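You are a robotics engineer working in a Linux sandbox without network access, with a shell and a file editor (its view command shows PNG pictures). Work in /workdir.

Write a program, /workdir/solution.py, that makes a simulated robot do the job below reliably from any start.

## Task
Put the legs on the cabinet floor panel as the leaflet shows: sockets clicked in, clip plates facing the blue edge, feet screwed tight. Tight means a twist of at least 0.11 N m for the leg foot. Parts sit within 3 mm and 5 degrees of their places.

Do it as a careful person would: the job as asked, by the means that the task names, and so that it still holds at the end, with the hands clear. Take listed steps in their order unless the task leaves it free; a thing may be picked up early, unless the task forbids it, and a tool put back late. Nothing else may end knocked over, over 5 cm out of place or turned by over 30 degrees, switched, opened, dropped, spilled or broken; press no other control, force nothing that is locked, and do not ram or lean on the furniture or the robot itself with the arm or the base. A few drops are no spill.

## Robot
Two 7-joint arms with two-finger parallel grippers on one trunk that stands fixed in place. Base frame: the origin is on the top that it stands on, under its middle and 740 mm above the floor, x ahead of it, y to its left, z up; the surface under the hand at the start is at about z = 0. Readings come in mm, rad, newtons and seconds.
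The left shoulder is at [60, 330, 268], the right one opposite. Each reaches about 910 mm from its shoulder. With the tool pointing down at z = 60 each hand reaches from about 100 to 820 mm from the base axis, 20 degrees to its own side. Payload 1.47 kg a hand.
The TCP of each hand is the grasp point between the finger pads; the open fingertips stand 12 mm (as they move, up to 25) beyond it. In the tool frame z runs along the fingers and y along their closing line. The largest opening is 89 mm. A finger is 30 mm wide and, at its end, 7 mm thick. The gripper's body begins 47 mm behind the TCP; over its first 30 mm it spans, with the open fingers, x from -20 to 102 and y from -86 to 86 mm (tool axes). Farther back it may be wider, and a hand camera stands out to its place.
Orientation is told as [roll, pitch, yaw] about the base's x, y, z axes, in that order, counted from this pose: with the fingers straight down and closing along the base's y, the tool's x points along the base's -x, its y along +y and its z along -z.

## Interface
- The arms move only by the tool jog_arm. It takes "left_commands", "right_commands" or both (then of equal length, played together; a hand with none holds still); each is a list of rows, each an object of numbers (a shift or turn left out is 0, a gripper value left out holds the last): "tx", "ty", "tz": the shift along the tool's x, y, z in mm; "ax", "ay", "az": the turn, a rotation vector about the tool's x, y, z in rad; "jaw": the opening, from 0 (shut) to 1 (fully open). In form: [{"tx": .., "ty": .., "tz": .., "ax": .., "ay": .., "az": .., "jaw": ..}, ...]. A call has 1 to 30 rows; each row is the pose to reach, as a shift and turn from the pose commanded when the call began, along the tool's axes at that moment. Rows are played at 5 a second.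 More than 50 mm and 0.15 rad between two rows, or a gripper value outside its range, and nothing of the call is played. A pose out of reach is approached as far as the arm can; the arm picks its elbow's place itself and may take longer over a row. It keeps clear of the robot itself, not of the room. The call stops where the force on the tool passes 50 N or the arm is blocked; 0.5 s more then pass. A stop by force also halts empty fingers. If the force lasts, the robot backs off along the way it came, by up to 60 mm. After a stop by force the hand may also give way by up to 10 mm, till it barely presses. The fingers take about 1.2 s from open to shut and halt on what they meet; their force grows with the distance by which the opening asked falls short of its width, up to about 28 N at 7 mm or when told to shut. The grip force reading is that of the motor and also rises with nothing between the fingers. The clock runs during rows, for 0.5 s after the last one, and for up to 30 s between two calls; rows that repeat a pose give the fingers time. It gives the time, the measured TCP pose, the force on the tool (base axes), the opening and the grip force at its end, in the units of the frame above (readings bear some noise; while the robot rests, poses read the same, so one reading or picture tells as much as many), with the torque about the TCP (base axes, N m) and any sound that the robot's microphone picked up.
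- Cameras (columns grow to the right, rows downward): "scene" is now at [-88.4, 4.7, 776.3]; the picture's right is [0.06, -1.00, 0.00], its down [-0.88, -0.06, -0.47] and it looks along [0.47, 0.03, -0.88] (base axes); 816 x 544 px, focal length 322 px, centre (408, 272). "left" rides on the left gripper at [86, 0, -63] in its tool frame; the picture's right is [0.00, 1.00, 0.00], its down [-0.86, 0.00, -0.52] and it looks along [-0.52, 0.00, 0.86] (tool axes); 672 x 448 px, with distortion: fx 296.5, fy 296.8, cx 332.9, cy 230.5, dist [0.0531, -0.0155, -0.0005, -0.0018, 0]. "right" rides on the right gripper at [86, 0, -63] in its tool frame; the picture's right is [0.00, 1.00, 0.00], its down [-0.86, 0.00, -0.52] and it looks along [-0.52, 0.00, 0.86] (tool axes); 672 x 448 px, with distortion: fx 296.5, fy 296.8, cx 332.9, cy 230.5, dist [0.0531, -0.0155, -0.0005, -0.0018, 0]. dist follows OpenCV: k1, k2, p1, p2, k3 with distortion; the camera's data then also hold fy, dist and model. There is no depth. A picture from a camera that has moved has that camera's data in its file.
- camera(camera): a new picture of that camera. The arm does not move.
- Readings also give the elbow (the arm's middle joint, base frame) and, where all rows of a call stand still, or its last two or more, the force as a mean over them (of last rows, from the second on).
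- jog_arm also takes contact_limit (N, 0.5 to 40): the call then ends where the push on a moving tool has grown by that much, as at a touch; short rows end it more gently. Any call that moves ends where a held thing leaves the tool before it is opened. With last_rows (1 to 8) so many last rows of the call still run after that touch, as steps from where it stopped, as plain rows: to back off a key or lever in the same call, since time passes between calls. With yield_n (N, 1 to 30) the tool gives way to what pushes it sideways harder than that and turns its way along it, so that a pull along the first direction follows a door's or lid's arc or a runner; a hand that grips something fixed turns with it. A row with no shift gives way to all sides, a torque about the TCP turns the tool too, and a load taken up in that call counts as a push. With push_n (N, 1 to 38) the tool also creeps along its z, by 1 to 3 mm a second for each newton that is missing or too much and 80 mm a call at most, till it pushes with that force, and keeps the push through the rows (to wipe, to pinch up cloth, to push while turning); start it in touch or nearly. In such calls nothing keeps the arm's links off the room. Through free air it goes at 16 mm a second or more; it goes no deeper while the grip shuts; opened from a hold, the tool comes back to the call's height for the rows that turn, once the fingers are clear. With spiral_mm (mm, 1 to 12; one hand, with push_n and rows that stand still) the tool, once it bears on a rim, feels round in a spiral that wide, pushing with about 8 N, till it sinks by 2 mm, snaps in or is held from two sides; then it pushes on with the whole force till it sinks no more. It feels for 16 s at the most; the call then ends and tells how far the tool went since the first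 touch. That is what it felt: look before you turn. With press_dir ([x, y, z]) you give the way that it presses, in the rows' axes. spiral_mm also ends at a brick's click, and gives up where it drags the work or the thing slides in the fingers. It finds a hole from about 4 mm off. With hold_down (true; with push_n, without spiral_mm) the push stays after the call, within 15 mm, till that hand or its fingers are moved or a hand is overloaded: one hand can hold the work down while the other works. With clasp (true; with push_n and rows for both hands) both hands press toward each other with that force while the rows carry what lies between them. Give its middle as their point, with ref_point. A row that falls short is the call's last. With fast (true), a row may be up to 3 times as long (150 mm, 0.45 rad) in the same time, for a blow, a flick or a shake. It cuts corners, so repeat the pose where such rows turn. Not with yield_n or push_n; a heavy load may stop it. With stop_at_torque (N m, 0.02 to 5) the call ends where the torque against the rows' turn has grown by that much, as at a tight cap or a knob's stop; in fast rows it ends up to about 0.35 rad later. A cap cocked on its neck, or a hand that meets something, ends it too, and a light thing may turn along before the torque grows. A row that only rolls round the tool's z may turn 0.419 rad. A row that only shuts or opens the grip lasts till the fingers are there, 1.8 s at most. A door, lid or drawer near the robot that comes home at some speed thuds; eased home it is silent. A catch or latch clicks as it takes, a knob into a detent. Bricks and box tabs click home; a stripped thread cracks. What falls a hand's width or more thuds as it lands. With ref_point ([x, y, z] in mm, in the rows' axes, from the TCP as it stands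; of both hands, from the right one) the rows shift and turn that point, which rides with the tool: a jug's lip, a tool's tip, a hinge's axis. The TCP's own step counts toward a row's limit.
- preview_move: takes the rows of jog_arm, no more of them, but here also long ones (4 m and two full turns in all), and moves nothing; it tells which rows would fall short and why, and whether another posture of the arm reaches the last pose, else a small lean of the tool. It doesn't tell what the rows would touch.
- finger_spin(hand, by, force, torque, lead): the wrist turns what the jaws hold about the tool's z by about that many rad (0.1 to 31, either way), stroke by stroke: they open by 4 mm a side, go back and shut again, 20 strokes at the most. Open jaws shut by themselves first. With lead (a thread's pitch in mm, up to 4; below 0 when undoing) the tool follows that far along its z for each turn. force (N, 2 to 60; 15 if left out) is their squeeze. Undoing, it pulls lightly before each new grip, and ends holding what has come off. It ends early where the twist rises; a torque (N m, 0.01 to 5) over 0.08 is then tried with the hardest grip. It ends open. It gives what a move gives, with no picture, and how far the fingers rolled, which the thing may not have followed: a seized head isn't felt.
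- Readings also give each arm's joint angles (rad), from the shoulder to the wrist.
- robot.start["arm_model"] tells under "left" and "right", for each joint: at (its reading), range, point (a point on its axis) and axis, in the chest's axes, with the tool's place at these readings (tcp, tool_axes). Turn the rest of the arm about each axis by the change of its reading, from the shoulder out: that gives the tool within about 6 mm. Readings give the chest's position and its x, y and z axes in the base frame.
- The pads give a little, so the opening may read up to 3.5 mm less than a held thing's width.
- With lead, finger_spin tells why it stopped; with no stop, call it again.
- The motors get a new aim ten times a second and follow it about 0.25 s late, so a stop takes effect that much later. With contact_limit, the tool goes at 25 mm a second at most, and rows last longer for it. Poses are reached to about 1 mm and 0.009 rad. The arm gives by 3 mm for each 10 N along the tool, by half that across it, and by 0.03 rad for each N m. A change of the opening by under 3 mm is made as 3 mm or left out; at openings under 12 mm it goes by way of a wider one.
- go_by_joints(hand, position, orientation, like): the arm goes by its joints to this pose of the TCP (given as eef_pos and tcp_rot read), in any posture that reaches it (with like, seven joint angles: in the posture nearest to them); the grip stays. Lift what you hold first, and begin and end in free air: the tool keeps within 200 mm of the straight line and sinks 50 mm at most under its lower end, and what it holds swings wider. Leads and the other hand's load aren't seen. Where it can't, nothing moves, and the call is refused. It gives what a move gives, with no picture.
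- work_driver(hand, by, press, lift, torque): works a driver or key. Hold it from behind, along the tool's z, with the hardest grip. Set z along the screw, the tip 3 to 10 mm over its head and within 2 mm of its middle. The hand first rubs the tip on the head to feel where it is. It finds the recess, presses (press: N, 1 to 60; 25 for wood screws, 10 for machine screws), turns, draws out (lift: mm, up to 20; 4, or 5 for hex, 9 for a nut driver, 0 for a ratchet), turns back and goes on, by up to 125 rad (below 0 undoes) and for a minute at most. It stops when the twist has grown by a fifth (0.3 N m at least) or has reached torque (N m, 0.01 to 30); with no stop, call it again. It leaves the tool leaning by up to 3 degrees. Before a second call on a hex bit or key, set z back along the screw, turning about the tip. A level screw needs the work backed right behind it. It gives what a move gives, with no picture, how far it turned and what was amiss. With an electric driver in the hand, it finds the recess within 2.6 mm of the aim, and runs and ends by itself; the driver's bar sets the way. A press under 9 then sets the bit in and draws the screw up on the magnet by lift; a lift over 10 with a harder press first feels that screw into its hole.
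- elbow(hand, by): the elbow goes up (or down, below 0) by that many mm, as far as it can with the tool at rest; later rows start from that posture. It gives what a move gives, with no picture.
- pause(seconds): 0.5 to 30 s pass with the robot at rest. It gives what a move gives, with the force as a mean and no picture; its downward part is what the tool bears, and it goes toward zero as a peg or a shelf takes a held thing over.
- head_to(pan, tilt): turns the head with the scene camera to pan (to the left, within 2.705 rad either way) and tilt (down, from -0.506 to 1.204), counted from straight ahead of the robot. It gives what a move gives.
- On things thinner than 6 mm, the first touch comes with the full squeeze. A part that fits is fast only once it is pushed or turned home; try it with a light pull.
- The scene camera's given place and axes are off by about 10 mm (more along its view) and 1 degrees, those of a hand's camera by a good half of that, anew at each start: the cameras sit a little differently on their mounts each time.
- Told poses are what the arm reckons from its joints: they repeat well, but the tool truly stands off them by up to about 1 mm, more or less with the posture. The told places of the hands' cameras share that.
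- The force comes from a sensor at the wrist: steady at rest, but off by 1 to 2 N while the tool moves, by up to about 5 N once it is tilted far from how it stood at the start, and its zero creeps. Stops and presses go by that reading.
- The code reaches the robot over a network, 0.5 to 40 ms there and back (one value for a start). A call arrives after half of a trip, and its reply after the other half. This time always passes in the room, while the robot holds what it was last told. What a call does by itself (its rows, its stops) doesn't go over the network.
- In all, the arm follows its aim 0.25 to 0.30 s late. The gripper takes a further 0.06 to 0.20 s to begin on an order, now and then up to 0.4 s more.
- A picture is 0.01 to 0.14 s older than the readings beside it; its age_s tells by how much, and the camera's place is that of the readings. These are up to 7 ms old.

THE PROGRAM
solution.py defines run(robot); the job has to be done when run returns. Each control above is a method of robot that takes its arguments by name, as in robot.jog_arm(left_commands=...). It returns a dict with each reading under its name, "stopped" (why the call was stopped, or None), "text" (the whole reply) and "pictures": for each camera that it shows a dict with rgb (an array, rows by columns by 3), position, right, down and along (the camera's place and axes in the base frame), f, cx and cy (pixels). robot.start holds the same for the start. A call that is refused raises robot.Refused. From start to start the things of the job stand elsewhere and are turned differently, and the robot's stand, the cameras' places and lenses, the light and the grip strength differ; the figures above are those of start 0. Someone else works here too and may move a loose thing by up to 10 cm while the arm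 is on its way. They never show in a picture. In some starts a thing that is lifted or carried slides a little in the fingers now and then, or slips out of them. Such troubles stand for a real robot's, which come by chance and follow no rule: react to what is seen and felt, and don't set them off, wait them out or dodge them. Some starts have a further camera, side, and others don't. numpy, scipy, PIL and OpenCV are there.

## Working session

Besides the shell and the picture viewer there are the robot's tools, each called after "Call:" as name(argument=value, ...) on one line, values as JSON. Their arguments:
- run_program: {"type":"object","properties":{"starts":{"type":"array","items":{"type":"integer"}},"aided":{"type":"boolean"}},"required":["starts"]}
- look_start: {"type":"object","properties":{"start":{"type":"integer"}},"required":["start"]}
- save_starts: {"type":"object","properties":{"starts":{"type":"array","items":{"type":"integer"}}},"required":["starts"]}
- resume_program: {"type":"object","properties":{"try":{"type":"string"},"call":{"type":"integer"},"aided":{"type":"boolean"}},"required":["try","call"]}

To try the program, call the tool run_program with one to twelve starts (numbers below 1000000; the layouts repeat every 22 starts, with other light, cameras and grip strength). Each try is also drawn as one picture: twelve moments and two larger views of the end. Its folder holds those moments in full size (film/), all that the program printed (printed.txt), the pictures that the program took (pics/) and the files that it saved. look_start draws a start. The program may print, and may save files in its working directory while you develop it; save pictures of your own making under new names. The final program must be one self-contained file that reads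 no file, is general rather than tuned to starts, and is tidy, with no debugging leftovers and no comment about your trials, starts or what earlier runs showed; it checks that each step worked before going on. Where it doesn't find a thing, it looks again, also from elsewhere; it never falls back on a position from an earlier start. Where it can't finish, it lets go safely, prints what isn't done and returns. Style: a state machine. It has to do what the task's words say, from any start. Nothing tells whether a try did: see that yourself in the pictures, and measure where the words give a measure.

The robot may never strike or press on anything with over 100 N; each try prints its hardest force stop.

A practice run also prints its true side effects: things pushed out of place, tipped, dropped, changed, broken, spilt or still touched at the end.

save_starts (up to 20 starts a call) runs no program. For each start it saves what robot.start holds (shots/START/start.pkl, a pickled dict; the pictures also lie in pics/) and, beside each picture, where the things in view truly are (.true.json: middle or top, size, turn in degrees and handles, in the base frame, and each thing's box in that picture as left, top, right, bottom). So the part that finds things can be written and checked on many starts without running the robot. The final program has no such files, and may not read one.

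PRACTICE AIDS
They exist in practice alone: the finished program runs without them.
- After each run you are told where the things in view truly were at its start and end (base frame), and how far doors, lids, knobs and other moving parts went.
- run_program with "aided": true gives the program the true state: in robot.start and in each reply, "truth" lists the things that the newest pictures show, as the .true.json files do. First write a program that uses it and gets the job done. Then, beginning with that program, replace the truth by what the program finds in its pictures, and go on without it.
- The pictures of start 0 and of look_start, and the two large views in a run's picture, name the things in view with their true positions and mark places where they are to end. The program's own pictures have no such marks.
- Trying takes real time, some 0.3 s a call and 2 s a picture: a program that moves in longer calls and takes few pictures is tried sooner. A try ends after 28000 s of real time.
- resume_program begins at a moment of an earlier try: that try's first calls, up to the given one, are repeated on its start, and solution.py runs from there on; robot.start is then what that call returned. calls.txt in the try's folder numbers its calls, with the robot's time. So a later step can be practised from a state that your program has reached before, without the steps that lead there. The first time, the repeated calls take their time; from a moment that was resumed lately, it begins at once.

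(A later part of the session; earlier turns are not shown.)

```bash
cd /workdir; cat src/a_head.py src/b_things.py src/c_view.py
```

```text
"""Fit the levelling legs to the cabinet floor panel.

The hand cameras find the panel, calibrate themselves on it and find the loose parts. A state
machine then takes the parts in the leaflet's order (sockets, legs, clips, feet): it looks at a
part closely, picks it, measures how it lies in the fingers, sets it in by feel and checks the
result. Lengths are in mm, angles in rad, poses are 4 x 4 matrices in the base frame.
"""
from collections import Counter
from contextlib import suppress
from dataclasses import dataclass, field, replace
from functools import cache
from itertools import islice

import cv2
import numpy as np
from scipy.ndimage import map_coordinates
from scipy.optimize import least_squares
from scipy.spatial import ConvexHull
from scipy.spatial.transform import Rotation

# ------------------------------------------------------------------------------------ geometry

HANDS = ("left", "right")
UP = np.array([0.0, 0.0, 1.0])
TOOL_DOWN = np.diag([-1.0, 1.0, -1.0])
QUARTER = np.pi / 2
DEG = np.pi / 180


def rot_y(angle):
    c, s = np.cos(angle), np.sin(angle)
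    return np.array([[c, 0, s], [0, 1.0, 0], [-s, 0, c]])


def rot_z(angle):
    c, s = np.cos(angle), np.sin(angle)
    return np.array([[c, -s, 0], [s, c, 0], [0, 0, 1.0]])


def turn(vector):
    return cv2.Rodrigues(np.asarray(vector, float))[0]


def turn_vector(axes):
    return Rotation.from_matrix(axes).as_rotvec()


def frame(place=(0, 0, 0), axes=np.eye(3)):
    pose = np.eye(4)
    pose[:3, :3], pose[:3, 3] = axes, place
    return pose


def inverse(pose):
    return frame(-pose[:3, :3].T @ pose[:3, 3], pose[:3, :3].T)


def apply(pose, points):
    return np.asarray(points, float) @ pose[:3, :3].T + pose[:3, 3]


def shifted(pose, offset):
    return frame(pose[:3, 3] + offset, pose[:3, :3])


def heading(vector):
    return np.arctan2(vector[1], vector[0])


def yaw_of(pose):
    return heading(pose[:3, 0])


def tilt_of(pose):
    return np.arccos(np.clip(pose[2, 2], -1, 1))


def stands(pose):
    return tilt_of(pose) < 4 * DEG


def wrap(angle, period=2 * np.pi):
    return (angle + period / 2) % period - period / 2


def unit(vector):
    return vector / np.maximum(np.linalg.norm(vector, axis=-1, keepdims=True), 1e-9)


def flat_distance(a, b):
    return np.hypot(a[0] - b[0], a[1] - b[1])


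def line(start, goal, step, angle=0.12):
    """Poses along the straight way to the goal, the start left out."""
    shift, twist = goal[:3, 3] - start[:3, 3], turn_vector(goal[:3, :3] @ start[:3, :3].T)
    count = int(max(1, np.ceil(np.linalg.norm(shift) / step), np.ceil(np.linalg.norm(twist) / angle)))
    return [frame(start[:3, 3] + shift * k, turn(twist * k) @ start[:3, :3]) for k in np.arange(1, count + 1) / count]


def row_count(start, goal):
    """About how many rows the way between two poses takes."""
    angle = np.arccos(np.clip((np.sum(start[:3, :3] * goal[:3, :3]) - 1) / 2, -1, 1))
    return max(np.linalg.norm(goal[:3, 3] - start[:3, 3]) / 46, angle / 0.14)


def row(shift, twist=(0, 0, 0)):
    """One row of jog_arm."""
    return dict(zip(("tx", "ty", "tz", "ax", "ay", "az"), map(float, (*shift, *twist))))


def circle(radius, height, count=40):
    angles = np.linspace(0, 2 * np.pi, count, endpoint=False)
    return np.stack([radius * np.cos(angles), radius * np.sin(angles), np.full(count, height)], 1)


def rings(*profile):
    """Corners of a convex solid of revolution, given as (radius, height) pairs."""
    return np.vstack([circle(radius, height) for radius, height in profile])


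def block(xs, ys, zs):
    return np.array([[x, y, z] for x in xs for y in ys for z in zs], float)


def studs(*profile):
    """A few points on each of these (radius, height) circles."""
    return np.vstack([circle(radius, height, 10) for radius, height in profile])


def ring_sectors(inner, outer, height, span, count):
    """Convex pieces of a C-shaped ring whose gap faces -x."""
    angles = np.linspace(-span, span, count + 1)
    return [np.array([[r * np.cos(a), r * np.sin(a), z] for a in pair for r in (inner, outer) for z in (0, height)])
            for pair in zip(angles, angles[1:])]


class Solid:
    """A convex obstacle."""

    def __init__(self, corners):
        self.planes = np.unique(ConvexHull(corners).equations.round(3), axis=0)
        self.low, self.high = corners.min(0), corners.max(0)

    def gaps(self, points):
        """Distances of the points from it, never told too large."""
        gaps = np.linalg.norm(np.maximum(np.maximum(self.low - points, points - self.high), 0), axis=-1)
        near = gaps < 90
        outside = (points[near] @ self.planes[:, :3].T + self.planes[:, 3]).max(-1, initial=-np.inf)
        gaps[near] = np.where(gaps[near] > 0, np.maximum(outside, gaps[near]), outside)
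        return gaps


# ---------------------------------------------------------------------------------- the things

PANEL_HALF = np.array([140.0, 200.0])
PANEL_TOP = 19.0
HOLE_RADIUS = 17.6
# Panel frame: x runs from the blue edge to the back. The two front holes come first.
HOLES = np.array([[-85.0, 140.0], [-85.0, -140.0], [85.0, 140.0], [85.0, -140.0]])
CLAMPS = [block((-half, half), (side * inner, side * 225), (0, top))
          for side in (1, -1) for half, inner, top in ((20, 200, 19), (15, 185, 24))]
LEAFLET = np.vstack([block((-96.5, 96.5), (-210, 210), (0,)), block((38, 42), (-210, 210), (265,))])


@dataclass(eq=False)
class Kind:
    """A sort of part. Its frame has the origin in the middle of its underside."""
    name: str
    count: int
    height: float
    darkness: float       # how much darker than wood it is; below 0 it is lighter
    pieces: list          # convex pieces of its shape
    inner: np.ndarray     # points that lie just inside it
    marks: np.ndarray     # points at which it is surely dark, or surely light
    width: float          # where it is gripped
    tips: float           # height of the fingertips in the grip
    rim: float            # height of its underside where it meets the rim of its place
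    seat: float           # height of its underside in its place
    slack: float          # how far above that it may stop when it is lowered
    falls: list           # its axes in the ways that it may come to lie after a fall
    lies: list            # its axes in the ways that it can be laid down, the nearest to upright first
    holds: list           # closing line, middle and width of the grips that work from any side

    def __post_init__(self):
        self.corners = np.vstack(self.pieces)
        self.solid = Solid(self.corners)

    def resting(self, axes, spot):
        """Its pose when it rests on this spot with these axes."""
        middle = axes @ UP * self.height / 2
        return frame(spot - (middle[0], middle[1], (self.corners @ axes[2]).min()), axes)


def tilts(*degrees):
    return [rot_y(angle * DEG) for angle in degrees]


def round_holds(*profile):
    """Holds from all round on a round part, given as (width, height) pairs."""
    return [(closing, (0, 0, height), width) for width, height in profile for closing in circle(1, 0, 36)[:18]]


SOCKET = Kind("socket", 4, 35, 0.5,
              [rings((17.2, 0), (17.2, 10.5)), rings((28.6, 10.5), (28.6, 15.5)), rings((22.6, 15.5), (22.6, 35))],
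              studs((14, 2), (26, 13), (20, 33)), studs((7, 35)), width=46, tips=18.5, rim=19, seat=8.5, slack=5,
              falls=tilts(0, 40, 75, 107, 145, 180), lies=tilts(0, 18, 107, 180), holds=round_holds((57, 13), (46, 28)))
TENON = np.vstack([block((-half + a, half - a), (-half + b, half - b), (z,))
                   for half, z in ((11.7, 0), (12.6, 1.5), (12.6, 18)) for a, b in ((0, 1), (1, 0))])
LEG = Kind("leg", 4, 105, 0.5,
           [TENON, rings((18.7, 18), (18.7, 78), (16, 81)), rings((14, 81), (14, 102), (12, 105))],
           studs((10, 3), (16, 22), (16, 50), (16, 76), (11, 102)), studs((14, 30), (14, 70)),
           width=38, tips=51, rim=43.5, seat=26, slack=3,
           falls=tilts(0, 65, 90, 115), lies=tilts(0, 90), holds=round_holds((38, 55), (28, 97)))
CLIP_TOP = np.vstack([circle(22, 19, 24)[np.r_[0:10, 15:24]], block((33,), np.linspace(-22, 22, 9), (19,))])
ON_SIDE = turn((QUARTER, 0, 0))
CLIP = Kind("clip", 2, 20, -0.25,
            ring_sectors(19.9, 24.1, 20, 150 * DEG, 14)
            + [block((22, 31), (-8, 8), (0, 20)), block((30.5, 35), (-25, 25), (0, 20))],
            CLIP_TOP, CLIP_TOP, width=48, tips=13, rim=106, seat=43.5, slack=3,
            falls=tilts(0, 90, -90) + [ON_SIDE], lies=tilts(0, 90) + [ON_SIDE],
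            holds=[((0, 1, 0), (0, 0, 10), 48), ((1, 0, 0), (7, 0, 10), 56),
                   (UP, (4, 20, 10), 20), (UP, (26, 0, 10), 20)])
FOOT = Kind("foot", 4, 38, 0.0, [rings((20, 0), (20, 26)), rings((27, 26), (27, 37), (26.5, 38))],
            studs((16, 3), (24, 28), (24, 37)), studs((18, 38), (8, 38)), width=53, tips=21, rim=131, seat=106, slack=14,
            falls=tilts(0, 40, 75, 107, 145, 180), lies=tilts(0, 18, 75, 100, 180), holds=round_holds((53, 32), (40, 10)))
KINDS = (SOCKET, LEG, CLIP, FOOT)


@dataclass(eq=False)
class Part:
    kind: Kind
    pose: np.ndarray
    score: float = 1.0        # how well its outline agreed with the picture
    shown: float = 1.0        # the share of its outline that the picture showed
    seen_from: float = 0.0    # distance of the camera that measured it, counted larger the less was shown
    hole: int = None          # where it is fitted, or None while it is loose
    fast: bool = False        # a socket has clicked, a foot is tight
    done: bool = False        # it was seen to sit as it should
    doubtful: bool = False    # what it is and how it lies has yet to be found out
    tried: list = field(default_factory=list)    # tool poses from which it could not be made out or gripped

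    def pieces(self):
        return [apply(self.pose, piece) for piece in self.kind.pieces]

    def middle(self):
        return apply(self.pose, UP * self.kind.height / 2)

    def was_tried(self, pose):
        return any(row_count(pose, old) < 6 for old in self.tried)

    def gaps(self, points):
        return self.kind.solid.gaps(apply(inverse(self.pose), points))


def levelled(kind, pose):
    """The pose of a nearly upright part once it stands upright."""
    middle = apply(pose, UP * kind.height / 2)
    return frame((*middle[:2], apply(pose, kind.corners)[:, 2].min()), rot_z(yaw_of(pose)))


def finger_reach(opening):
    """How far the fingertips stand beyond the TCP."""
    return np.sqrt(55.0 ** 2 - (opening / 2 - 8.9) ** 2) - 30.0


def finger_pieces(opening):
    """Convex pieces of the fingers and their links, in the tool frame."""
    pad, tip = opening / 2, finger_reach(opening)
    elbow_y, elbow_z = 56 + 0.35 * opening, tip - 73 - 0.08 * opening
    pieces = []
    for side in (1, -1):
        pieces.append(block((-15, 15), (side * pad, side * (pad + 7)), (tip - 10, tip)))
        pieces.append(block((-16, 16), (side * pad, side * (pad + 15)), (tip - 45, tip - 9)))
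        pieces.append(np.vstack([block((-17, 17), (side * pad, side * (pad + 19)), (tip - 40,)),
                                 block((-17, 17), (side * max(pad - 16, 0), side * elbow_y), (elbow_z,))]))
    return pieces


# ------------------------------------------------------------------------------------ pictures

@dataclass
class Eye:
    """What has been learnt about one hand camera."""
    mount: np.ndarray = field(default_factory=lambda: np.zeros(6))   # shift and turn from the told place
    gain: np.ndarray = field(default_factory=lambda: np.full(3, 1 / 150))   # brings the panel to PANEL_COLOUR


PANEL_COLOUR = np.array([1.17, 1.04, 0.82])


def ramp(values, low, high):
    return np.clip((values - low) / (high - low), 0, 1)


def sample(image, pixels, outside=0.0):
    return map_coordinates(image, [pixels[..., 1], pixels[..., 0]], order=1, cval=outside)


def paint(mask, pixels, value=1):
    """Fill the convex hull of the pixels."""
    hull = cv2.convexHull(np.round(np.clip(pixels, -4000, 4000) * 16).astype(np.int32))
    cv2.fillConvexPoly(mask, hull, value, shift=4)


class View:
    """A picture of a hand camera with its geometry and its colour classes."""

    def __init__(self, picture, eye, tool, opening):
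        self.rgb, self.eye, self.tool, self.opening = picture["rgb"], eye, tool, opening
        u, _, v = np.linalg.svd(np.array([picture["right"], picture["down"], picture["along"]]).T)
        self.told = frame(picture["position"], u @ v)
        self.focal = np.array([picture["f"], picture.get("fy", picture["f"])])
        self.middle = np.array([picture["cx"], picture["cy"]]) - 0.5
        self.lens = picture.get("dist", (0, 0, 0, 0, 0))
        self.refresh()

    def aim(self, mount):
        pose = self.told @ frame(mount[:3], turn(mount[3:6]))
        self.centre, self.axes = pose[:3, 3], pose[:3, :3]
        return self

    def refresh(self):
        """Take over the eye's present calibration."""
        self.aim(self.eye.mount)
        image = cv2.GaussianBlur(self.rgb.astype(np.float32), (0, 0), 0.6) * self.eye.gain.astype(np.float32)
        self.bright = image.mean(2)
        self.warm = image[..., 0] - image[..., 2]
        self.wood = ramp(cv2.GaussianBlur(self.warm, (0, 0), 0.6) / np.maximum(self.bright, 0.34), 0.2, 0.28)
        weight = cv2.blur(self.wood, (81, 81)) + 0.03
        tone = self.bright * weight / (cv2.blur(self.wood * np.minimum(self.bright, 0.65), (81, 81)) + 0.03 * 0.55)
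        self.light = (1 - self.wood) * ramp(tone, 0.6, 0.8)
        self.dark = (1 - self.wood) * (1 - ramp(tone, 0.8, 1.05))
        self.fingers = self.cover([apply(self.tool, piece) for piece in finger_pieces(self.opening)], 4)

    def distort(self, plane):
        k1, k2, p1, p2, k3 = self.lens
        x, y = plane[..., 0], plane[..., 1]
        rr = np.minimum(x * x + y * y, 2.6)
        scale = 1 + rr * (k1 + rr * (k2 + rr * k3))
        return np.stack([x * scale + 2 * p1 * x * y + p2 * (rr + 2 * x * x),
                         y * scale + p1 * (rr + 2 * y * y) + 2 * p2 * x * y], -1)

    def project(self, points):
        local = (points - self.centre) @ self.axes
        return self.distort(local[..., :2] / np.maximum(local[..., 2:], 1)) * self.focal + self.middle

    def on_level(self, pixels, height):
        """Where the rays of these pixels meet a level plane."""
        bent = (pixels - self.middle) / self.focal
        plane = bent.copy()
        for _ in range(5):
            plane += bent - self.distort(plane)
        rays = np.concatenate([plane, np.ones_like(plane[..., :1])], -1) @ self.axes.T
        return self.centre + rays * (height - self.centre[2]) / np.minimum(rays[..., 2:], -1e-3)

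    def cover(self, pieces, margin=0):
        """Mask of the pixels that these convex pieces cover."""
        mask = np.zeros(self.bright.shape, np.uint8)
        for piece in pieces:
            ahead = piece[(piece - self.centre) @ self.axes[:, 2] > 15]
            if len(ahead) > 2:
                paint(mask, self.project(ahead))
        return cv2.dilate(mask, np.ones((2 * margin + 1,) * 2, np.uint8)) if margin else mask

    def shows(self, pixels, hidden=None):
        """Which of the pixels lie in the picture and are not hidden."""
        rows, columns = self.bright.shape
        u, v = np.round(pixels[..., 0]).astype(int), np.round(pixels[..., 1]).astype(int)
        inside = (u >= 4) & (u < columns - 4) & (v >= 4) & (v < rows - 4)
        hidden = self.fingers if hidden is None else hidden
        return inside & (hidden[np.clip(v, 0, rows - 1), np.clip(u, 0, columns - 1)] == 0)

    def find_edges(self, image, pixels, normals, reach):
        """For each pixel, the offset along its normal at which the image rises most, and that rise."""
        steps = np.arange(-reach - 1, reach + 1.01, 0.5)
        along = np.stack([-normals[:, 1], normals[:, 0]], 1)[:, None]
        line = pixels[:, None] + normals[:, None] * steps[:, None]
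        profile = sum(sample(image, line + along * k) for k in (-1, 0, 1)) / 3
        rise, steps = profile[:, 4:] - profile[:, :-4], steps[2:-2]
        peak = (rise * (1 - 0.4 * (steps / reach) ** 2)).argmax(1)
        top = rise[np.arange(len(peak)), peak]
        weight = np.clip(rise - 0.7 * top[:, None], 0, None) * (np.abs(steps - steps[peak, None]) < 2.1)
        offsets = (weight * steps).sum(1) / np.maximum(weight.sum(1), 1e-9)
        return offsets, np.where((peak > 0) & (peak < len(steps) - 1), top, 0.0)


class Grid:
    """A square patch of the table top, cut into cells."""

    def __init__(self, middle, half, cell):
        steps = np.arange(-half, half + cell / 2, cell)
        self.cell = cell
        self.points = np.stack(np.meshgrid(middle[0] + steps, middle[1] + steps, [0.0], indexing="ij"), -1)[:, :, 0]

    def read(self, view, image, height, hidden=None):
        """The image as it lies on a level plane, and where it is seen."""
        pixels = view.project(self.points + UP * height).astype(np.float32)
        return cv2.remap(image, pixels, None, cv2.INTER_LINEAR), view.shows(pixels, hidden).astype(np.float32)
```

```bash
cd /workdir; cat src/d_panel.py src/e_find.py src/f_room.py
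```

```text
# ----------------------------------------------------------------------------------- the panel

def search_panel(views):
    """Rough pose of the bright wooden rectangle in these views, and how well it stands out."""
    grid = Grid((350, 0), 500, 5)
    total, seen = 0, 1e-3
    for view in views:
        table = np.median(view.bright[view.wood > 0.5]) if (view.wood > 0.5).any() else 1.0
        value, shown = grid.read(view, view.wood * ramp(view.bright / min(table, 0.62), 1.0, 1.5), PANEL_TOP)
        total, seen = total + value * shown, seen + shown
    shade = ((total - 0.45 * seen) / np.maximum(seen, 1)).astype(np.float32)
    offsets = Grid((0, 0), 290, 5).points
    best = (-1.0, None)
    for yaw in np.arange(-90, 90, 2) * DEG:
        beyond = (np.abs(offsets @ rot_z(yaw))[..., :2] - PANEL_HALF).max(-1)
        inside, around = beyond < 0, (beyond > 0) & (beyond < 40)
        score = cv2.filter2D(shade, -1, inside / inside.sum() - around / around.sum(), borderType=cv2.BORDER_CONSTANT)
        cell = np.unravel_index(score.argmax(), score.shape)
        if score[cell] > best[0]:
            best = (score[cell], frame(grid.points[cell], rot_z(yaw)))
    return best[1], best[0]


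def panel_outline():
    """Points on the holes' rims and the panel's edges, their normals into the wood, and which are edges."""
    points = [circle(HOLE_RADIUS, PANEL_TOP, 32) + (*hole, 0) for hole in HOLES]
    normals = [circle(1, 0, 32)] * 4
    long_side = np.linspace(-190, 190, 36)
    short_side = np.r_[np.linspace(-132, -36, 12), np.linspace(36, 132, 12)]
    for sign in (-1, 1):
        points += [block([sign * PANEL_HALF[0]], long_side, [PANEL_TOP]), block(short_side, [sign * PANEL_HALF[1]], [PANEL_TOP])]
        normals += [np.tile([-sign, 0, 0], (36, 1)), np.tile([0, -sign, 0], (24, 1))]
    points = np.vstack(points)
    return points, np.vstack(normals), np.arange(len(points)) >= 4 * 32


PANEL_POINTS, PANEL_NORMALS, PANEL_EDGE = panel_outline()


def match_panel(view, panel, reach, hidden=None):
    """Indices of the outline points that the view shows, the pixels found for them, and their normals."""
    points, inward = apply(panel, PANEL_POINTS), PANEL_NORMALS @ panel[:3, :3].T
    pixels = view.project(points)
    along = unit(view.project(points + np.cross(UP, inward)) - pixels)
    normals = np.stack([-along[:, 1], along[:, 0]], 1)
    normals *= np.sign(((view.project(points + inward) - pixels) * normals).sum(1))[:, None]
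    side_face_seen = PANEL_EDGE & (((view.centre - points) * inward).sum(1) < -10)
    use = np.flatnonzero(view.shows(pixels, hidden) & ~side_face_seen & (np.linalg.norm(points - view.centre, axis=1) < 640))
    offsets, rise = view.find_edges(view.bright, pixels[use], normals[use], reach)
    good = rise > 0.04
    return use[good], (pixels[use] + normals[use] * offsets[:, None])[good], normals[use][good]


def calibrate(views, panel):
    """Fit the panel's pose and the cameras' mounts to the panel's outline.

    Gives the panel's pose and the share of the outline points found that agree with the fit."""
    eyes = list({id(view.eye): view.eye for view in views}.values())
    slots = [3 + 6 * [id(eye) for eye in eyes].index(id(view.eye)) for view in views]
    values = np.concatenate([panel[:2, 3], [yaw_of(panel)]] + [eye.mount for eye in eyes])
    spread = np.tile([6, 6, 6, 0.012, 0.012, 0.012], len(eyes))

    def pose_of(v):
        return frame((v[0], v[1], 0), rot_z(v[2]))

    def misses(v, matches):
        points = apply(pose_of(v), PANEL_POINTS)
        return np.concatenate([((view.aim(v[slot:slot + 6]).project(points[use]) - found) * normals).sum(1)
                               for view, slot, (use, found, normals) in zip(views, slots, matches)] + [v[3:] / spread])

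    for reach in (16, 10, 5, 3, 2.5):
        matches = [match_panel(view.aim(values[slot:slot + 6]), pose_of(values), reach) for view, slot in zip(views, slots)]
        fit = least_squares(misses, values, args=(matches,), loss="cauchy", f_scale=reach / 6, x_scale="jac", max_nfev=10)
        values = fit.x
    for index, eye in enumerate(eyes):
        eye.mount = values[3 + 6 * index:9 + 6 * index]
    panel = pose_of(values)
    spots = apply(panel, block(np.linspace(-100, 100, 12), np.linspace(-100, 100, 12), [PANEL_TOP]))
    for eye in eyes:
        colours = []
        for view in (view for view in views if view.eye is eye):
            pixels = view.aim(eye.mount).project(spots)
            u, v = np.round(pixels[view.shows(pixels)]).astype(int).T
            colours.append(view.rgb[v, u])
        if len(np.vstack(colours)) > 30:
            eye.gain = PANEL_COLOUR / np.vstack(colours).mean(0)
    for view in views:
        view.refresh()
    return panel, np.mean(np.abs(fit.fun) < 1)


def refit_panel(view, panel, near, hidden):
    """The panel's pose as this one view shows it, true above all close to the given point."""
    spread, values = np.array([1.5, 1.5, 0.25, 0.003]), np.zeros(4)

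    def pose_of(v):
        return frame(near + v[:3], rot_z(v[3])) @ frame(-near) @ panel

    def misses(v, use, found, normals):
        points = apply(pose_of(v), PANEL_POINTS[use])
        weight = 0.4 / np.hypot(1, np.linalg.norm(points - near, axis=1) / 90)
        return np.r_[((view.project(points) - found) * normals).sum(1) * weight, 0.3 * v / spread]

    for reach in (5, 2.5):
        values = least_squares(misses, values, args=match_panel(view, pose_of(values), reach, hidden),
                               loss="cauchy", f_scale=reach / 10, x_scale=spread, max_nfev=10).x
    return pose_of(values)


def face_blue_edge(views, panel):
    """The panel's pose, turned if need be so that the blue edge, with FRONT printed along it, lies at -x."""
    ink = {}
    for sign in (-1, 1):
        strip = apply(panel, block(sign * np.arange(102, 132), np.arange(-40, 40), [PANEL_TOP]))
        shares = []
        for view in views:
            pixels = view.project(strip)
            if view.shows(pixels).mean() > 0.9:
                values = sample(view.bright, pixels[view.shows(pixels)])
                shares.append(np.mean(values < 0.7 * np.percentile(values, 80)))
        ink[sign] = np.median(shares) if shares else 0.0
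    return panel if ink[-1] >= ink[1] else panel @ frame(axes=rot_z(np.pi))
# ------------------------------------------------------------------------------- finding parts

def outline(view, pieces, pose, hidden):
    """Points on the silhouette of these pieces, with their pixels and outward normals."""
    points, normals, hulls = [], [], []
    for piece in pieces:
        pixels = view.project(apply(pose, piece))
        order = cv2.convexHull(pixels.astype(np.float32), returnPoints=False)[:, 0]
        sides = np.roll(pixels[order], -1, 0) - pixels[order]
        outward = unit(sides[:, ::-1] * (1, -1))
        hulls.append((outward, (outward * pixels[order]).sum(1)))
        lengths = np.r_[0, np.cumsum(np.linalg.norm(sides, axis=1))]
        at = np.interp(np.arange(1, lengths[-1], max(2.5, lengths[-1] / 150)), lengths, np.arange(len(lengths)))
        side, share = at.astype(int), (at % 1)[:, None]
        points.append(piece[order[side]] * (1 - share) + piece[np.roll(order, -1)[side]] * share)
        normals.append(outward[side])
    points, normals = np.vstack(points), np.vstack(normals)
    pixels = view.project(apply(pose, points))
    free = np.all([((pixels + normals * step) @ outward.T - levels).max(1) > 0
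                   for outward, levels in hulls for step in (0.5, 2.5)], 0)
    shown = free & view.shows(pixels, hidden)
    return points[shown], pixels[shown], normals[shown], shown.sum() / max(free.sum(), 1)


def match_outline(view, hidden, kind, pose, reach):
    """Points of the outline, their normals, how far along those an edge was found and how sharp it is."""
    points, pixels, normals, shown = outline(view, kind.pieces, pose, hidden)
    offsets, rise = view.find_edges(view.warm + kind.darkness * view.bright, pixels, normals, reach)
    return points, normals, (pixels * normals).sum(1) + offsets, rise, shown


def fit_part(looks, kind, pose, pivot, spread, reaches=(8, 5, 3, 2.5)):
    """Move a pose till the part's outline lies on edges; the score is high where it does, with no wood inside.

    A look is a view with the mask of what is hidden in it. The pose shifts and turns in the pivot
    frame; spread tells how far it may be off along each of the six freedoms."""
    spread, values, local = np.array(spread, float), np.zeros(6), inverse(pivot) @ pose

    def moved(v):
        return pivot @ frame(v[:3] * spread[:3], turn(v[3:] * spread[3:])) @ local

    def misses(v):
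        at = moved(v)
        return np.concatenate([(view.project(apply(at, points)) * normals).sum(1) - found
                               for (view, _), (points, normals, found, _, _) in zip(looks, matches)])

    for reach in reaches:
        matches = [match_outline(view, hidden, kind, moved(values), reach) for view, hidden in looks]
        rise, shown = np.concatenate([match[3] for match in matches]), np.mean([match[4] for match in matches])
        if len(rise) < 12:
            return Part(kind, pose, 0.0, shown, np.inf)
        strength, miss = ramp(rise, 0.02, max(0.05, 0.6 * np.median(rise))), misses(values)
        slopes = np.stack([(misses(values + 0.01 * step) - miss) / 0.01 for step in np.eye(6)], 1)
        change = np.zeros(6)
        for scale in reach * np.array([1, 0.5, 0.25, 0.2, 0.2]):
            weight = 0.5 * strength / (1 + ((miss + slopes @ change) / scale) ** 2)
            change = -np.linalg.solve((slopes.T * weight) @ slopes + np.eye(6), slopes.T @ (weight * miss) + values)
        values = values + change
    pose, agreement = moved(values), np.mean(strength * ramp(-np.abs(misses(values)), -1.6, -0.8))
    not_wood = np.mean([mean_at(view, 1 - view.wood, apply(pose, kind.inner), view.fingers) for view, _ in looks])
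    return Part(kind, pose, agreement * not_wood * ramp(shown, 0.1, 0.25), shown,
                np.linalg.norm(pose[:3, 3] - looks[0][0].centre) / max(shown, 0.05))


def ranked(parts):
    return sorted(parts, key=lambda part: -part.score)


def mean_at(view, image, points, hidden):
    """The image's mean at these sets of points; it shrinks where few of a set are shown."""
    pixels = view.project(points)
    shown = view.shows(pixels, hidden)
    return (sample(image, pixels) * shown).sum(-1) / np.maximum(shown.sum(-1), 0.35 * shown.shape[-1])


def right_tone(view, kind, marks, hidden):
    return ramp(mean_at(view, view.dark if kind.darkness > 0 else view.light, marks, hidden), 0.4, 0.8)


def likeness(view, kind, places, axes, hidden):
    """How well the colours agree with a part of this kind at each of these places."""
    not_wood = mean_at(view, 1 - view.wood, places[:, None] + kind.inner @ axes.T, hidden)
    return not_wood * right_tone(view, kind, places[:, None] + kind.marks @ axes.T, hidden)


def propose(view, kind, spots, hidden):
    """Poses, standing on some of these spots, at which the colours agree with the kind."""
    if kind is CLIP:
        spots = spots[mean_at(view, view.light, spots[:, None] + circle(22, 19, 12), hidden) > 0.4]
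        spots = spots[mean_at(view, view.light, spots[:, None] + circle(5, 10, 5), hidden) < 0.4]
        yaws = np.arange(0, 360, 10) * DEG
    else:
        spots = spots[mean_at(view, 1 - view.wood, spots[:, None] + kind.inner[::7], hidden) > 0.6]
        yaws = [0.0]
    if not len(spots):
        return []
    scores = np.stack([likeness(view, kind, spots, rot_z(yaw), hidden) for yaw in yaws], 1)
    best, poses = scores.max(1), []
    while best.max() > (0.5 if kind is CLIP else 0.7) and len(poses) < 12:
        index = best.argmax()
        near = np.linalg.norm(spots - spots[index], axis=1) < 18
        poses.append(frame(spots[near & (best > best[index] - 0.02)].mean(0), rot_z(yaws[scores[index].argmax()])))
        best[near] = 0
    return poses


def fit_resting(view, kind, pose, hidden):
    """Fit a part that rests on the table or the panel; a standing leg may lean on something."""
    looks, upright = [(view, hidden)], stands(pose)
    twist = 0 if upright and kind in (SOCKET, FOOT) else 0.3
    fit = fit_part(looks, kind, pose, frame(apply(pose, UP * kind.height / 2)), (8, 8, 0, 0, 0, twist))
    if kind is LEG and upright and fit.score < 0.6:
        leaning = fit_part(looks, kind, pose, pose, (8, 8, 0, 0.05, 0.05, twist))
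        if leaning.score > fit.score + 0.15:
            at_grip = apply(leaning.pose, UP * (LEG.tips + 12))
            return replace(leaning, pose=frame((*at_grip[:2], pose[2, 3]), rot_z(yaw_of(leaning.pose))))
    return fit


def find_parts(view, spots, hidden):
    """The parts that this view shows standing on any of the spots."""
    guesses = [fit_resting(view, kind, pose, hidden) for kind in KINDS for pose in propose(view, kind, spots, hidden)]
    for part in guesses:
        part.score *= right_tone(view, part.kind, apply(part.pose, part.kind.marks), hidden) * ramp(part.shown, 0.2, 0.45)
    parts, taken = [], np.zeros(hidden.shape, np.uint8)
    for part in ranked(guesses):
        cover = view.cover(part.pieces())
        if part.score > 0.5 and (cover & taken).sum() < 0.5 * cover.sum():
            parts.append(part)
            taken |= cover
    return parts


def square_yaw(view, pose, hidden):
    """The pose of a socket, turned so that its axes run along the sides of its square hole."""
    patch = block(np.arange(9, 17.1, 0.5), np.linspace(-9, 9, 13), (SOCKET.height,))
    pixels = view.project(np.stack([apply(pose, patch @ rot_z(yaw).T) for yaw in np.arange(360) * DEG]))
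    shade = np.log(sample(view.bright, pixels) + 0.05).reshape(360, -1, 13)
    shown = view.shows(pixels, hidden).reshape(360, -1, 13)
    steps = (np.diff(shade, axis=1) * shown[:, 1:] * shown[:, :-1]).mean(2)
    score = (steps ** 2).sum(1).reshape(4, 90).sum(0)
    near = score.argmax() + np.arange(-10, 11)
    weight = np.clip(score[near % 90] - 0.85 * score.max(), 0, None) + 1e-9
    return pose @ frame(axes=rot_z(weight @ near / weight.sum() * DEG))


def find_lumps(looks, spots):
    """Places among the spots on which all the looks that show them agree that something lies."""
    points, votes, seen = spots + UP * 15, 0, 0
    for view, hidden in looks:
        pixels = view.project(points)
        shown = view.shows(pixels, hidden) & (np.linalg.norm(points - view.centre, axis=1) < 1.9 * view.centre[2])
        votes, seen = votes + shown * (1 - sample(view.wood, pixels)), seen + shown
    filled, lumps = spots[(votes > 0.8 * seen) & (seen > 1)][:3000], []
    while len(filled):
        apart = np.linalg.norm(filled[:, None, :2] - filled[:, :2], axis=-1)
        core = apart[(apart < 25).sum(1).argmax()]
        if (core < 25).sum() < 22:
            break
        lump = filled[core < 25].mean(0)
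        for _ in range(3):
            lump = filled[np.linalg.norm(filled - lump, axis=1) < 55].mean(0)
        lumps.append(lump)
        filled = filled[(np.linalg.norm(filled - lump, axis=1) > 55) & (core > 25)]
    return lumps


def fit_fallen(looks, kind, near):
    """Fit a part that lies in any way, somewhere near this place."""
    images = [(view, cv2.GaussianBlur(np.where(hidden, 0.7, 1 - view.wood), (0, 0), 3)) for view, hidden in looks]
    spots = block(np.arange(-42, 43, 7), np.arange(-42, 43, 7), (0, PANEL_TOP / 2, PANEL_TOP)) + (*near[:2], 0)

    def guess(axes):
        pose = kind.resting(axes, np.zeros(3))
        points = spots[:, None] + apply(pose, kind.corners[::len(kind.corners) // 40])
        scores = np.mean([sample(image, view.project(points), 0.7).mean(-1) for view, image in images], 0)
        return Part(kind, shifted(pose, spots[scores.argmax()]), scores.max())

    def fit(part, reaches, spin=0):
        pose = part.pose @ frame(axes=rot_z(spin * DEG))
        return fit_part(looks, kind, pose, frame(part.middle()), (10, 10, 8, 0.2, 0.2, 0.2), reaches)

    rough = []
    for lie in kind.falls:
        yaws = np.arange(0, 360 if kind is CLIP or abs(lie[2, 2]) < 0.99 else 1, 20) * DEG
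        rough += [fit(part, (14, 8, 5)) for part in ranked(guess(rot_z(yaw) @ lie) for yaw in yaws)[:10]]
    return ranked(fit(part, (8, 5, 3, 2.5), spin) for part in ranked(rough)[:4]
                  for spin in ((0, 30, 60) if kind is LEG else (0,)))[0]


# ------------------------------------------------------------------------------------ the room

SHOULDER = {"left": np.array([60.0, 330.0, 268.0]), "right": np.array([60.0, -330.0, 268.0])}
BESIDE_TABLE = 30     # the hand stays this close to the table unless it is above ROOM_HEIGHT
ROOM_HEIGHT = 290
MAST = [rings((54, 0), (54, 85)), block((-160, 72), (-27, 27), (80, 108)),
        np.vstack([circle(20, 108, 8) + (-6, 0, 0), circle(20, 700, 8) + (-185, 0, 0)])]
ARM_FEET = [piece + (*shoulder[:2], 0) for shoulder in SHOULDER.values()
            for piece in (rings((65, 0), (65, 14)), rings((48, 0), (48, 300)), block((-105, 0), (-28, 28), (10, 70)))]


def find_leaflet(views, panel):
    """Pose of the leaflet that stands behind the panel, or None."""
    along, back = np.linspace(-200, 200, 9), np.linspace(-85, 10, 4)
    paper = np.vstack([block((-94,), along, (5,)), block(back, (-206, 206), (0,))])
    wood = np.vstack([block((-102,), along, (0,)), block(back, (-215, 215), (0,))])
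    places = block(np.arange(225, 330, 4), np.arange(-110, 111, 4), (0,))
    best = (0.3, None)
    for yaw in np.arange(-9, 9.1, 1.5) * DEG:
        shares = []
        for points in (paper, wood):
            total, seen = 0, 1e-3
            for view in views:
                pixels = view.project(apply(panel, places[:, None] + points @ rot_z(yaw).T))
                total, seen = total + sample(view.wood, pixels) * view.shows(pixels), seen + view.shows(pixels)
            shares.append((total / seen).mean(1))
        scores = shares[1] - shares[0]
        if scores.max() > best[0]:
            best = (scores.max(), panel @ frame(places[scores.argmax()], rot_z(yaw)))
    return best[1]


def find_table(views, panel):
    """Corners of the rectangle of wood that the panel lies on."""
    grid = Grid((350, 0), 900, 6)
    total, seen = 0, 1e-3
    for view in views:
        value, shown = grid.read(view, view.wood, 0)
        shown *= np.linalg.norm(grid.points - view.centre, axis=-1) < 750
        total, seen = total + value * shown, seen + shown
    wood = cv2.morphologyEx((total > 0.6 * seen).astype(np.uint8), cv2.MORPH_OPEN, np.ones((7, 7), np.uint8))
    labels = cv2.connectedComponents(wood)[1]
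    top = labels == labels.flat[np.linalg.norm(grid.points - panel[:3, 3], axis=-1).argmin()]
    return cv2.boxPoints(cv2.minAreaRect(grid.points[top][:, :2].astype(np.float32)))


class Room:
    """What is known of the table and of everything on it."""

    def __init__(self, panel, leaflet, table):
        self.panel, self.parts = panel, []
        self.rim = ConvexHull(table).equations
        self.standing = MAST + ARM_FEET + [apply(panel, clamp) for clamp in CLAMPS]
        if leaflet is not None:
            self.standing.append(apply(leaflet, LEAFLET))
        board = apply(panel, block(PANEL_HALF[0] * np.array([-1, 1]), PANEL_HALF[1] * np.array([-1, 1]), (0, PANEL_TOP)))
        self.fixed = [Solid(corners) for corners in self.standing + [board]]
        spots = Grid(table.mean(0), 900, 4).points.reshape(-1, 3)
        self.spots = spots[self.beyond_rim(spots) < -12]
        self.spots[:, 2] = self.level(self.spots)

    def beyond_rim(self, points):
        return (points[..., :2] @ self.rim[:, :2].T + self.rim[:, 2]).max(-1)

    def level(self, points):
        """Height of the surface under the points."""
        return PANEL_TOP * (np.abs(apply(inverse(self.panel), points)[..., :2]) < PANEL_HALF).all(-1)

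    def gaps(self, points, skip=()):
        """Distances of the points from everything but the arms and the parts to skip."""
        beside_table = np.maximum(BESIDE_TABLE - self.beyond_rim(points), points[..., 2] - ROOM_HEIGHT)
        return np.min([points[..., 2], beside_table] + [solid.gaps(points) for solid in self.fixed]
                      + [part.gaps(points) for part in self.parts if part not in skip], 0)

    def canopy(self):
        """The height to keep above on the way, as a loose thing may have been moved."""
        return (LEG.height if self.loose(LEG) else FOOT.height + PANEL_TOP) - 10

    def hole(self, index):
        return self.panel @ frame((*HOLES[index], 0))

    def fitted(self, kind, hole):
        return next((part for part in self.parts if part.kind is kind and part.hole == hole), None)

    def stack(self, hole):
        return [part for part in self.parts if part.hole == hole]

    def hidden(self, view, but=None):
        """Mask of the pixels that show the fingers, fitted parts or, unless one part is looked at, fixed things."""
        pieces = [] if but else list(self.standing)
        for part in (part for part in self.parts if part.hole is not None and part is not but):
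            # A clip is hidden only by what stands above it.
            level = CLIP.seat + CLIP.height if but and but.kind is CLIP and but.hole == part.hole else 0
            pieces += [np.maximum(piece, (-np.inf, -np.inf, level)) for piece in part.pieces()
                       if piece[:, 2].max() > level]
        return view.fingers | view.cover(pieces, 3)

    def loose(self, kind=None):
        return [part for part in self.parts if part.hole is None and kind in (None, part.kind)]

    def explained(self, view, but=None):
        """Like hidden, but with the loose parts that are surely known."""
        known = [piece for part in self.loose() if not part.doubtful for piece in part.pieces()]
        return self.hidden(view, but) | view.cover(known, 4)

    def overlapping(self, part):
        """The loose parts that are listed where this one is."""
        return [old for old in self.loose() if old.gaps(np.r_[part.middle()[:2], old.middle()[2]][None])[0] < 10
                or part.gaps(np.r_[old.middle()[:2], part.middle()[2]][None])[0] < 10]

    def take_in(self, view, hidden):
        """Bring the list of loose parts up to date with a view."""
        sight = 1.7 * view.centre[2]
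        spots = self.spots[np.linalg.norm(self.spots - view.centre, axis=1) < sight]
        found = find_parts(view, spots[view.shows(view.project(spots), view.fingers * 0)], hidden)
        found = [part for part in found if self.beyond_rim(part.middle()) < -10]
        for part in self.loose():
            pixels = view.project(apply(part.pose, part.kind.inner))
            shown = view.shows(pixels, hidden)
            near = np.linalg.norm(part.middle() - view.centre) < sight
            if near and shown.mean() > 0.7 and sample(view.wood, pixels[shown]).mean() > 0.6:
                self.parts.remove(part)
        for part in found:
            old = next(iter(self.overlapping(part)), None)
            if old is None:
                self.parts.append(part)
            elif stands(old.pose) and not old.doubtful:
                moved = part.score > 0.75 and part.kind is old.kind and flat_distance(old.middle(), part.middle()) > 8
                if moved or part.score / part.seen_from > old.score / old.seen_from:
                    vars(old).update(vars(part), tried=old.tried)

    def take_in_strays(self, views):
        """List, as doubtful, whatever these views show that has not been listed."""
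        known = list(self.parts)
        for view in views:
            self.take_in(view, self.hidden(view))
        for part in self.parts:
            part.doubtful |= part not in known
        looks = [(view, self.explained(view)) for view in views]
        for lump in find_lumps(looks, self.spots[self.beyond_rim(self.spots) < -22]):
            stray = Part(SOCKET, frame(lump), doubtful=True)
            if not any(part.doubtful for part in self.overlapping(stray)):
                self.parts.append(stray)
```

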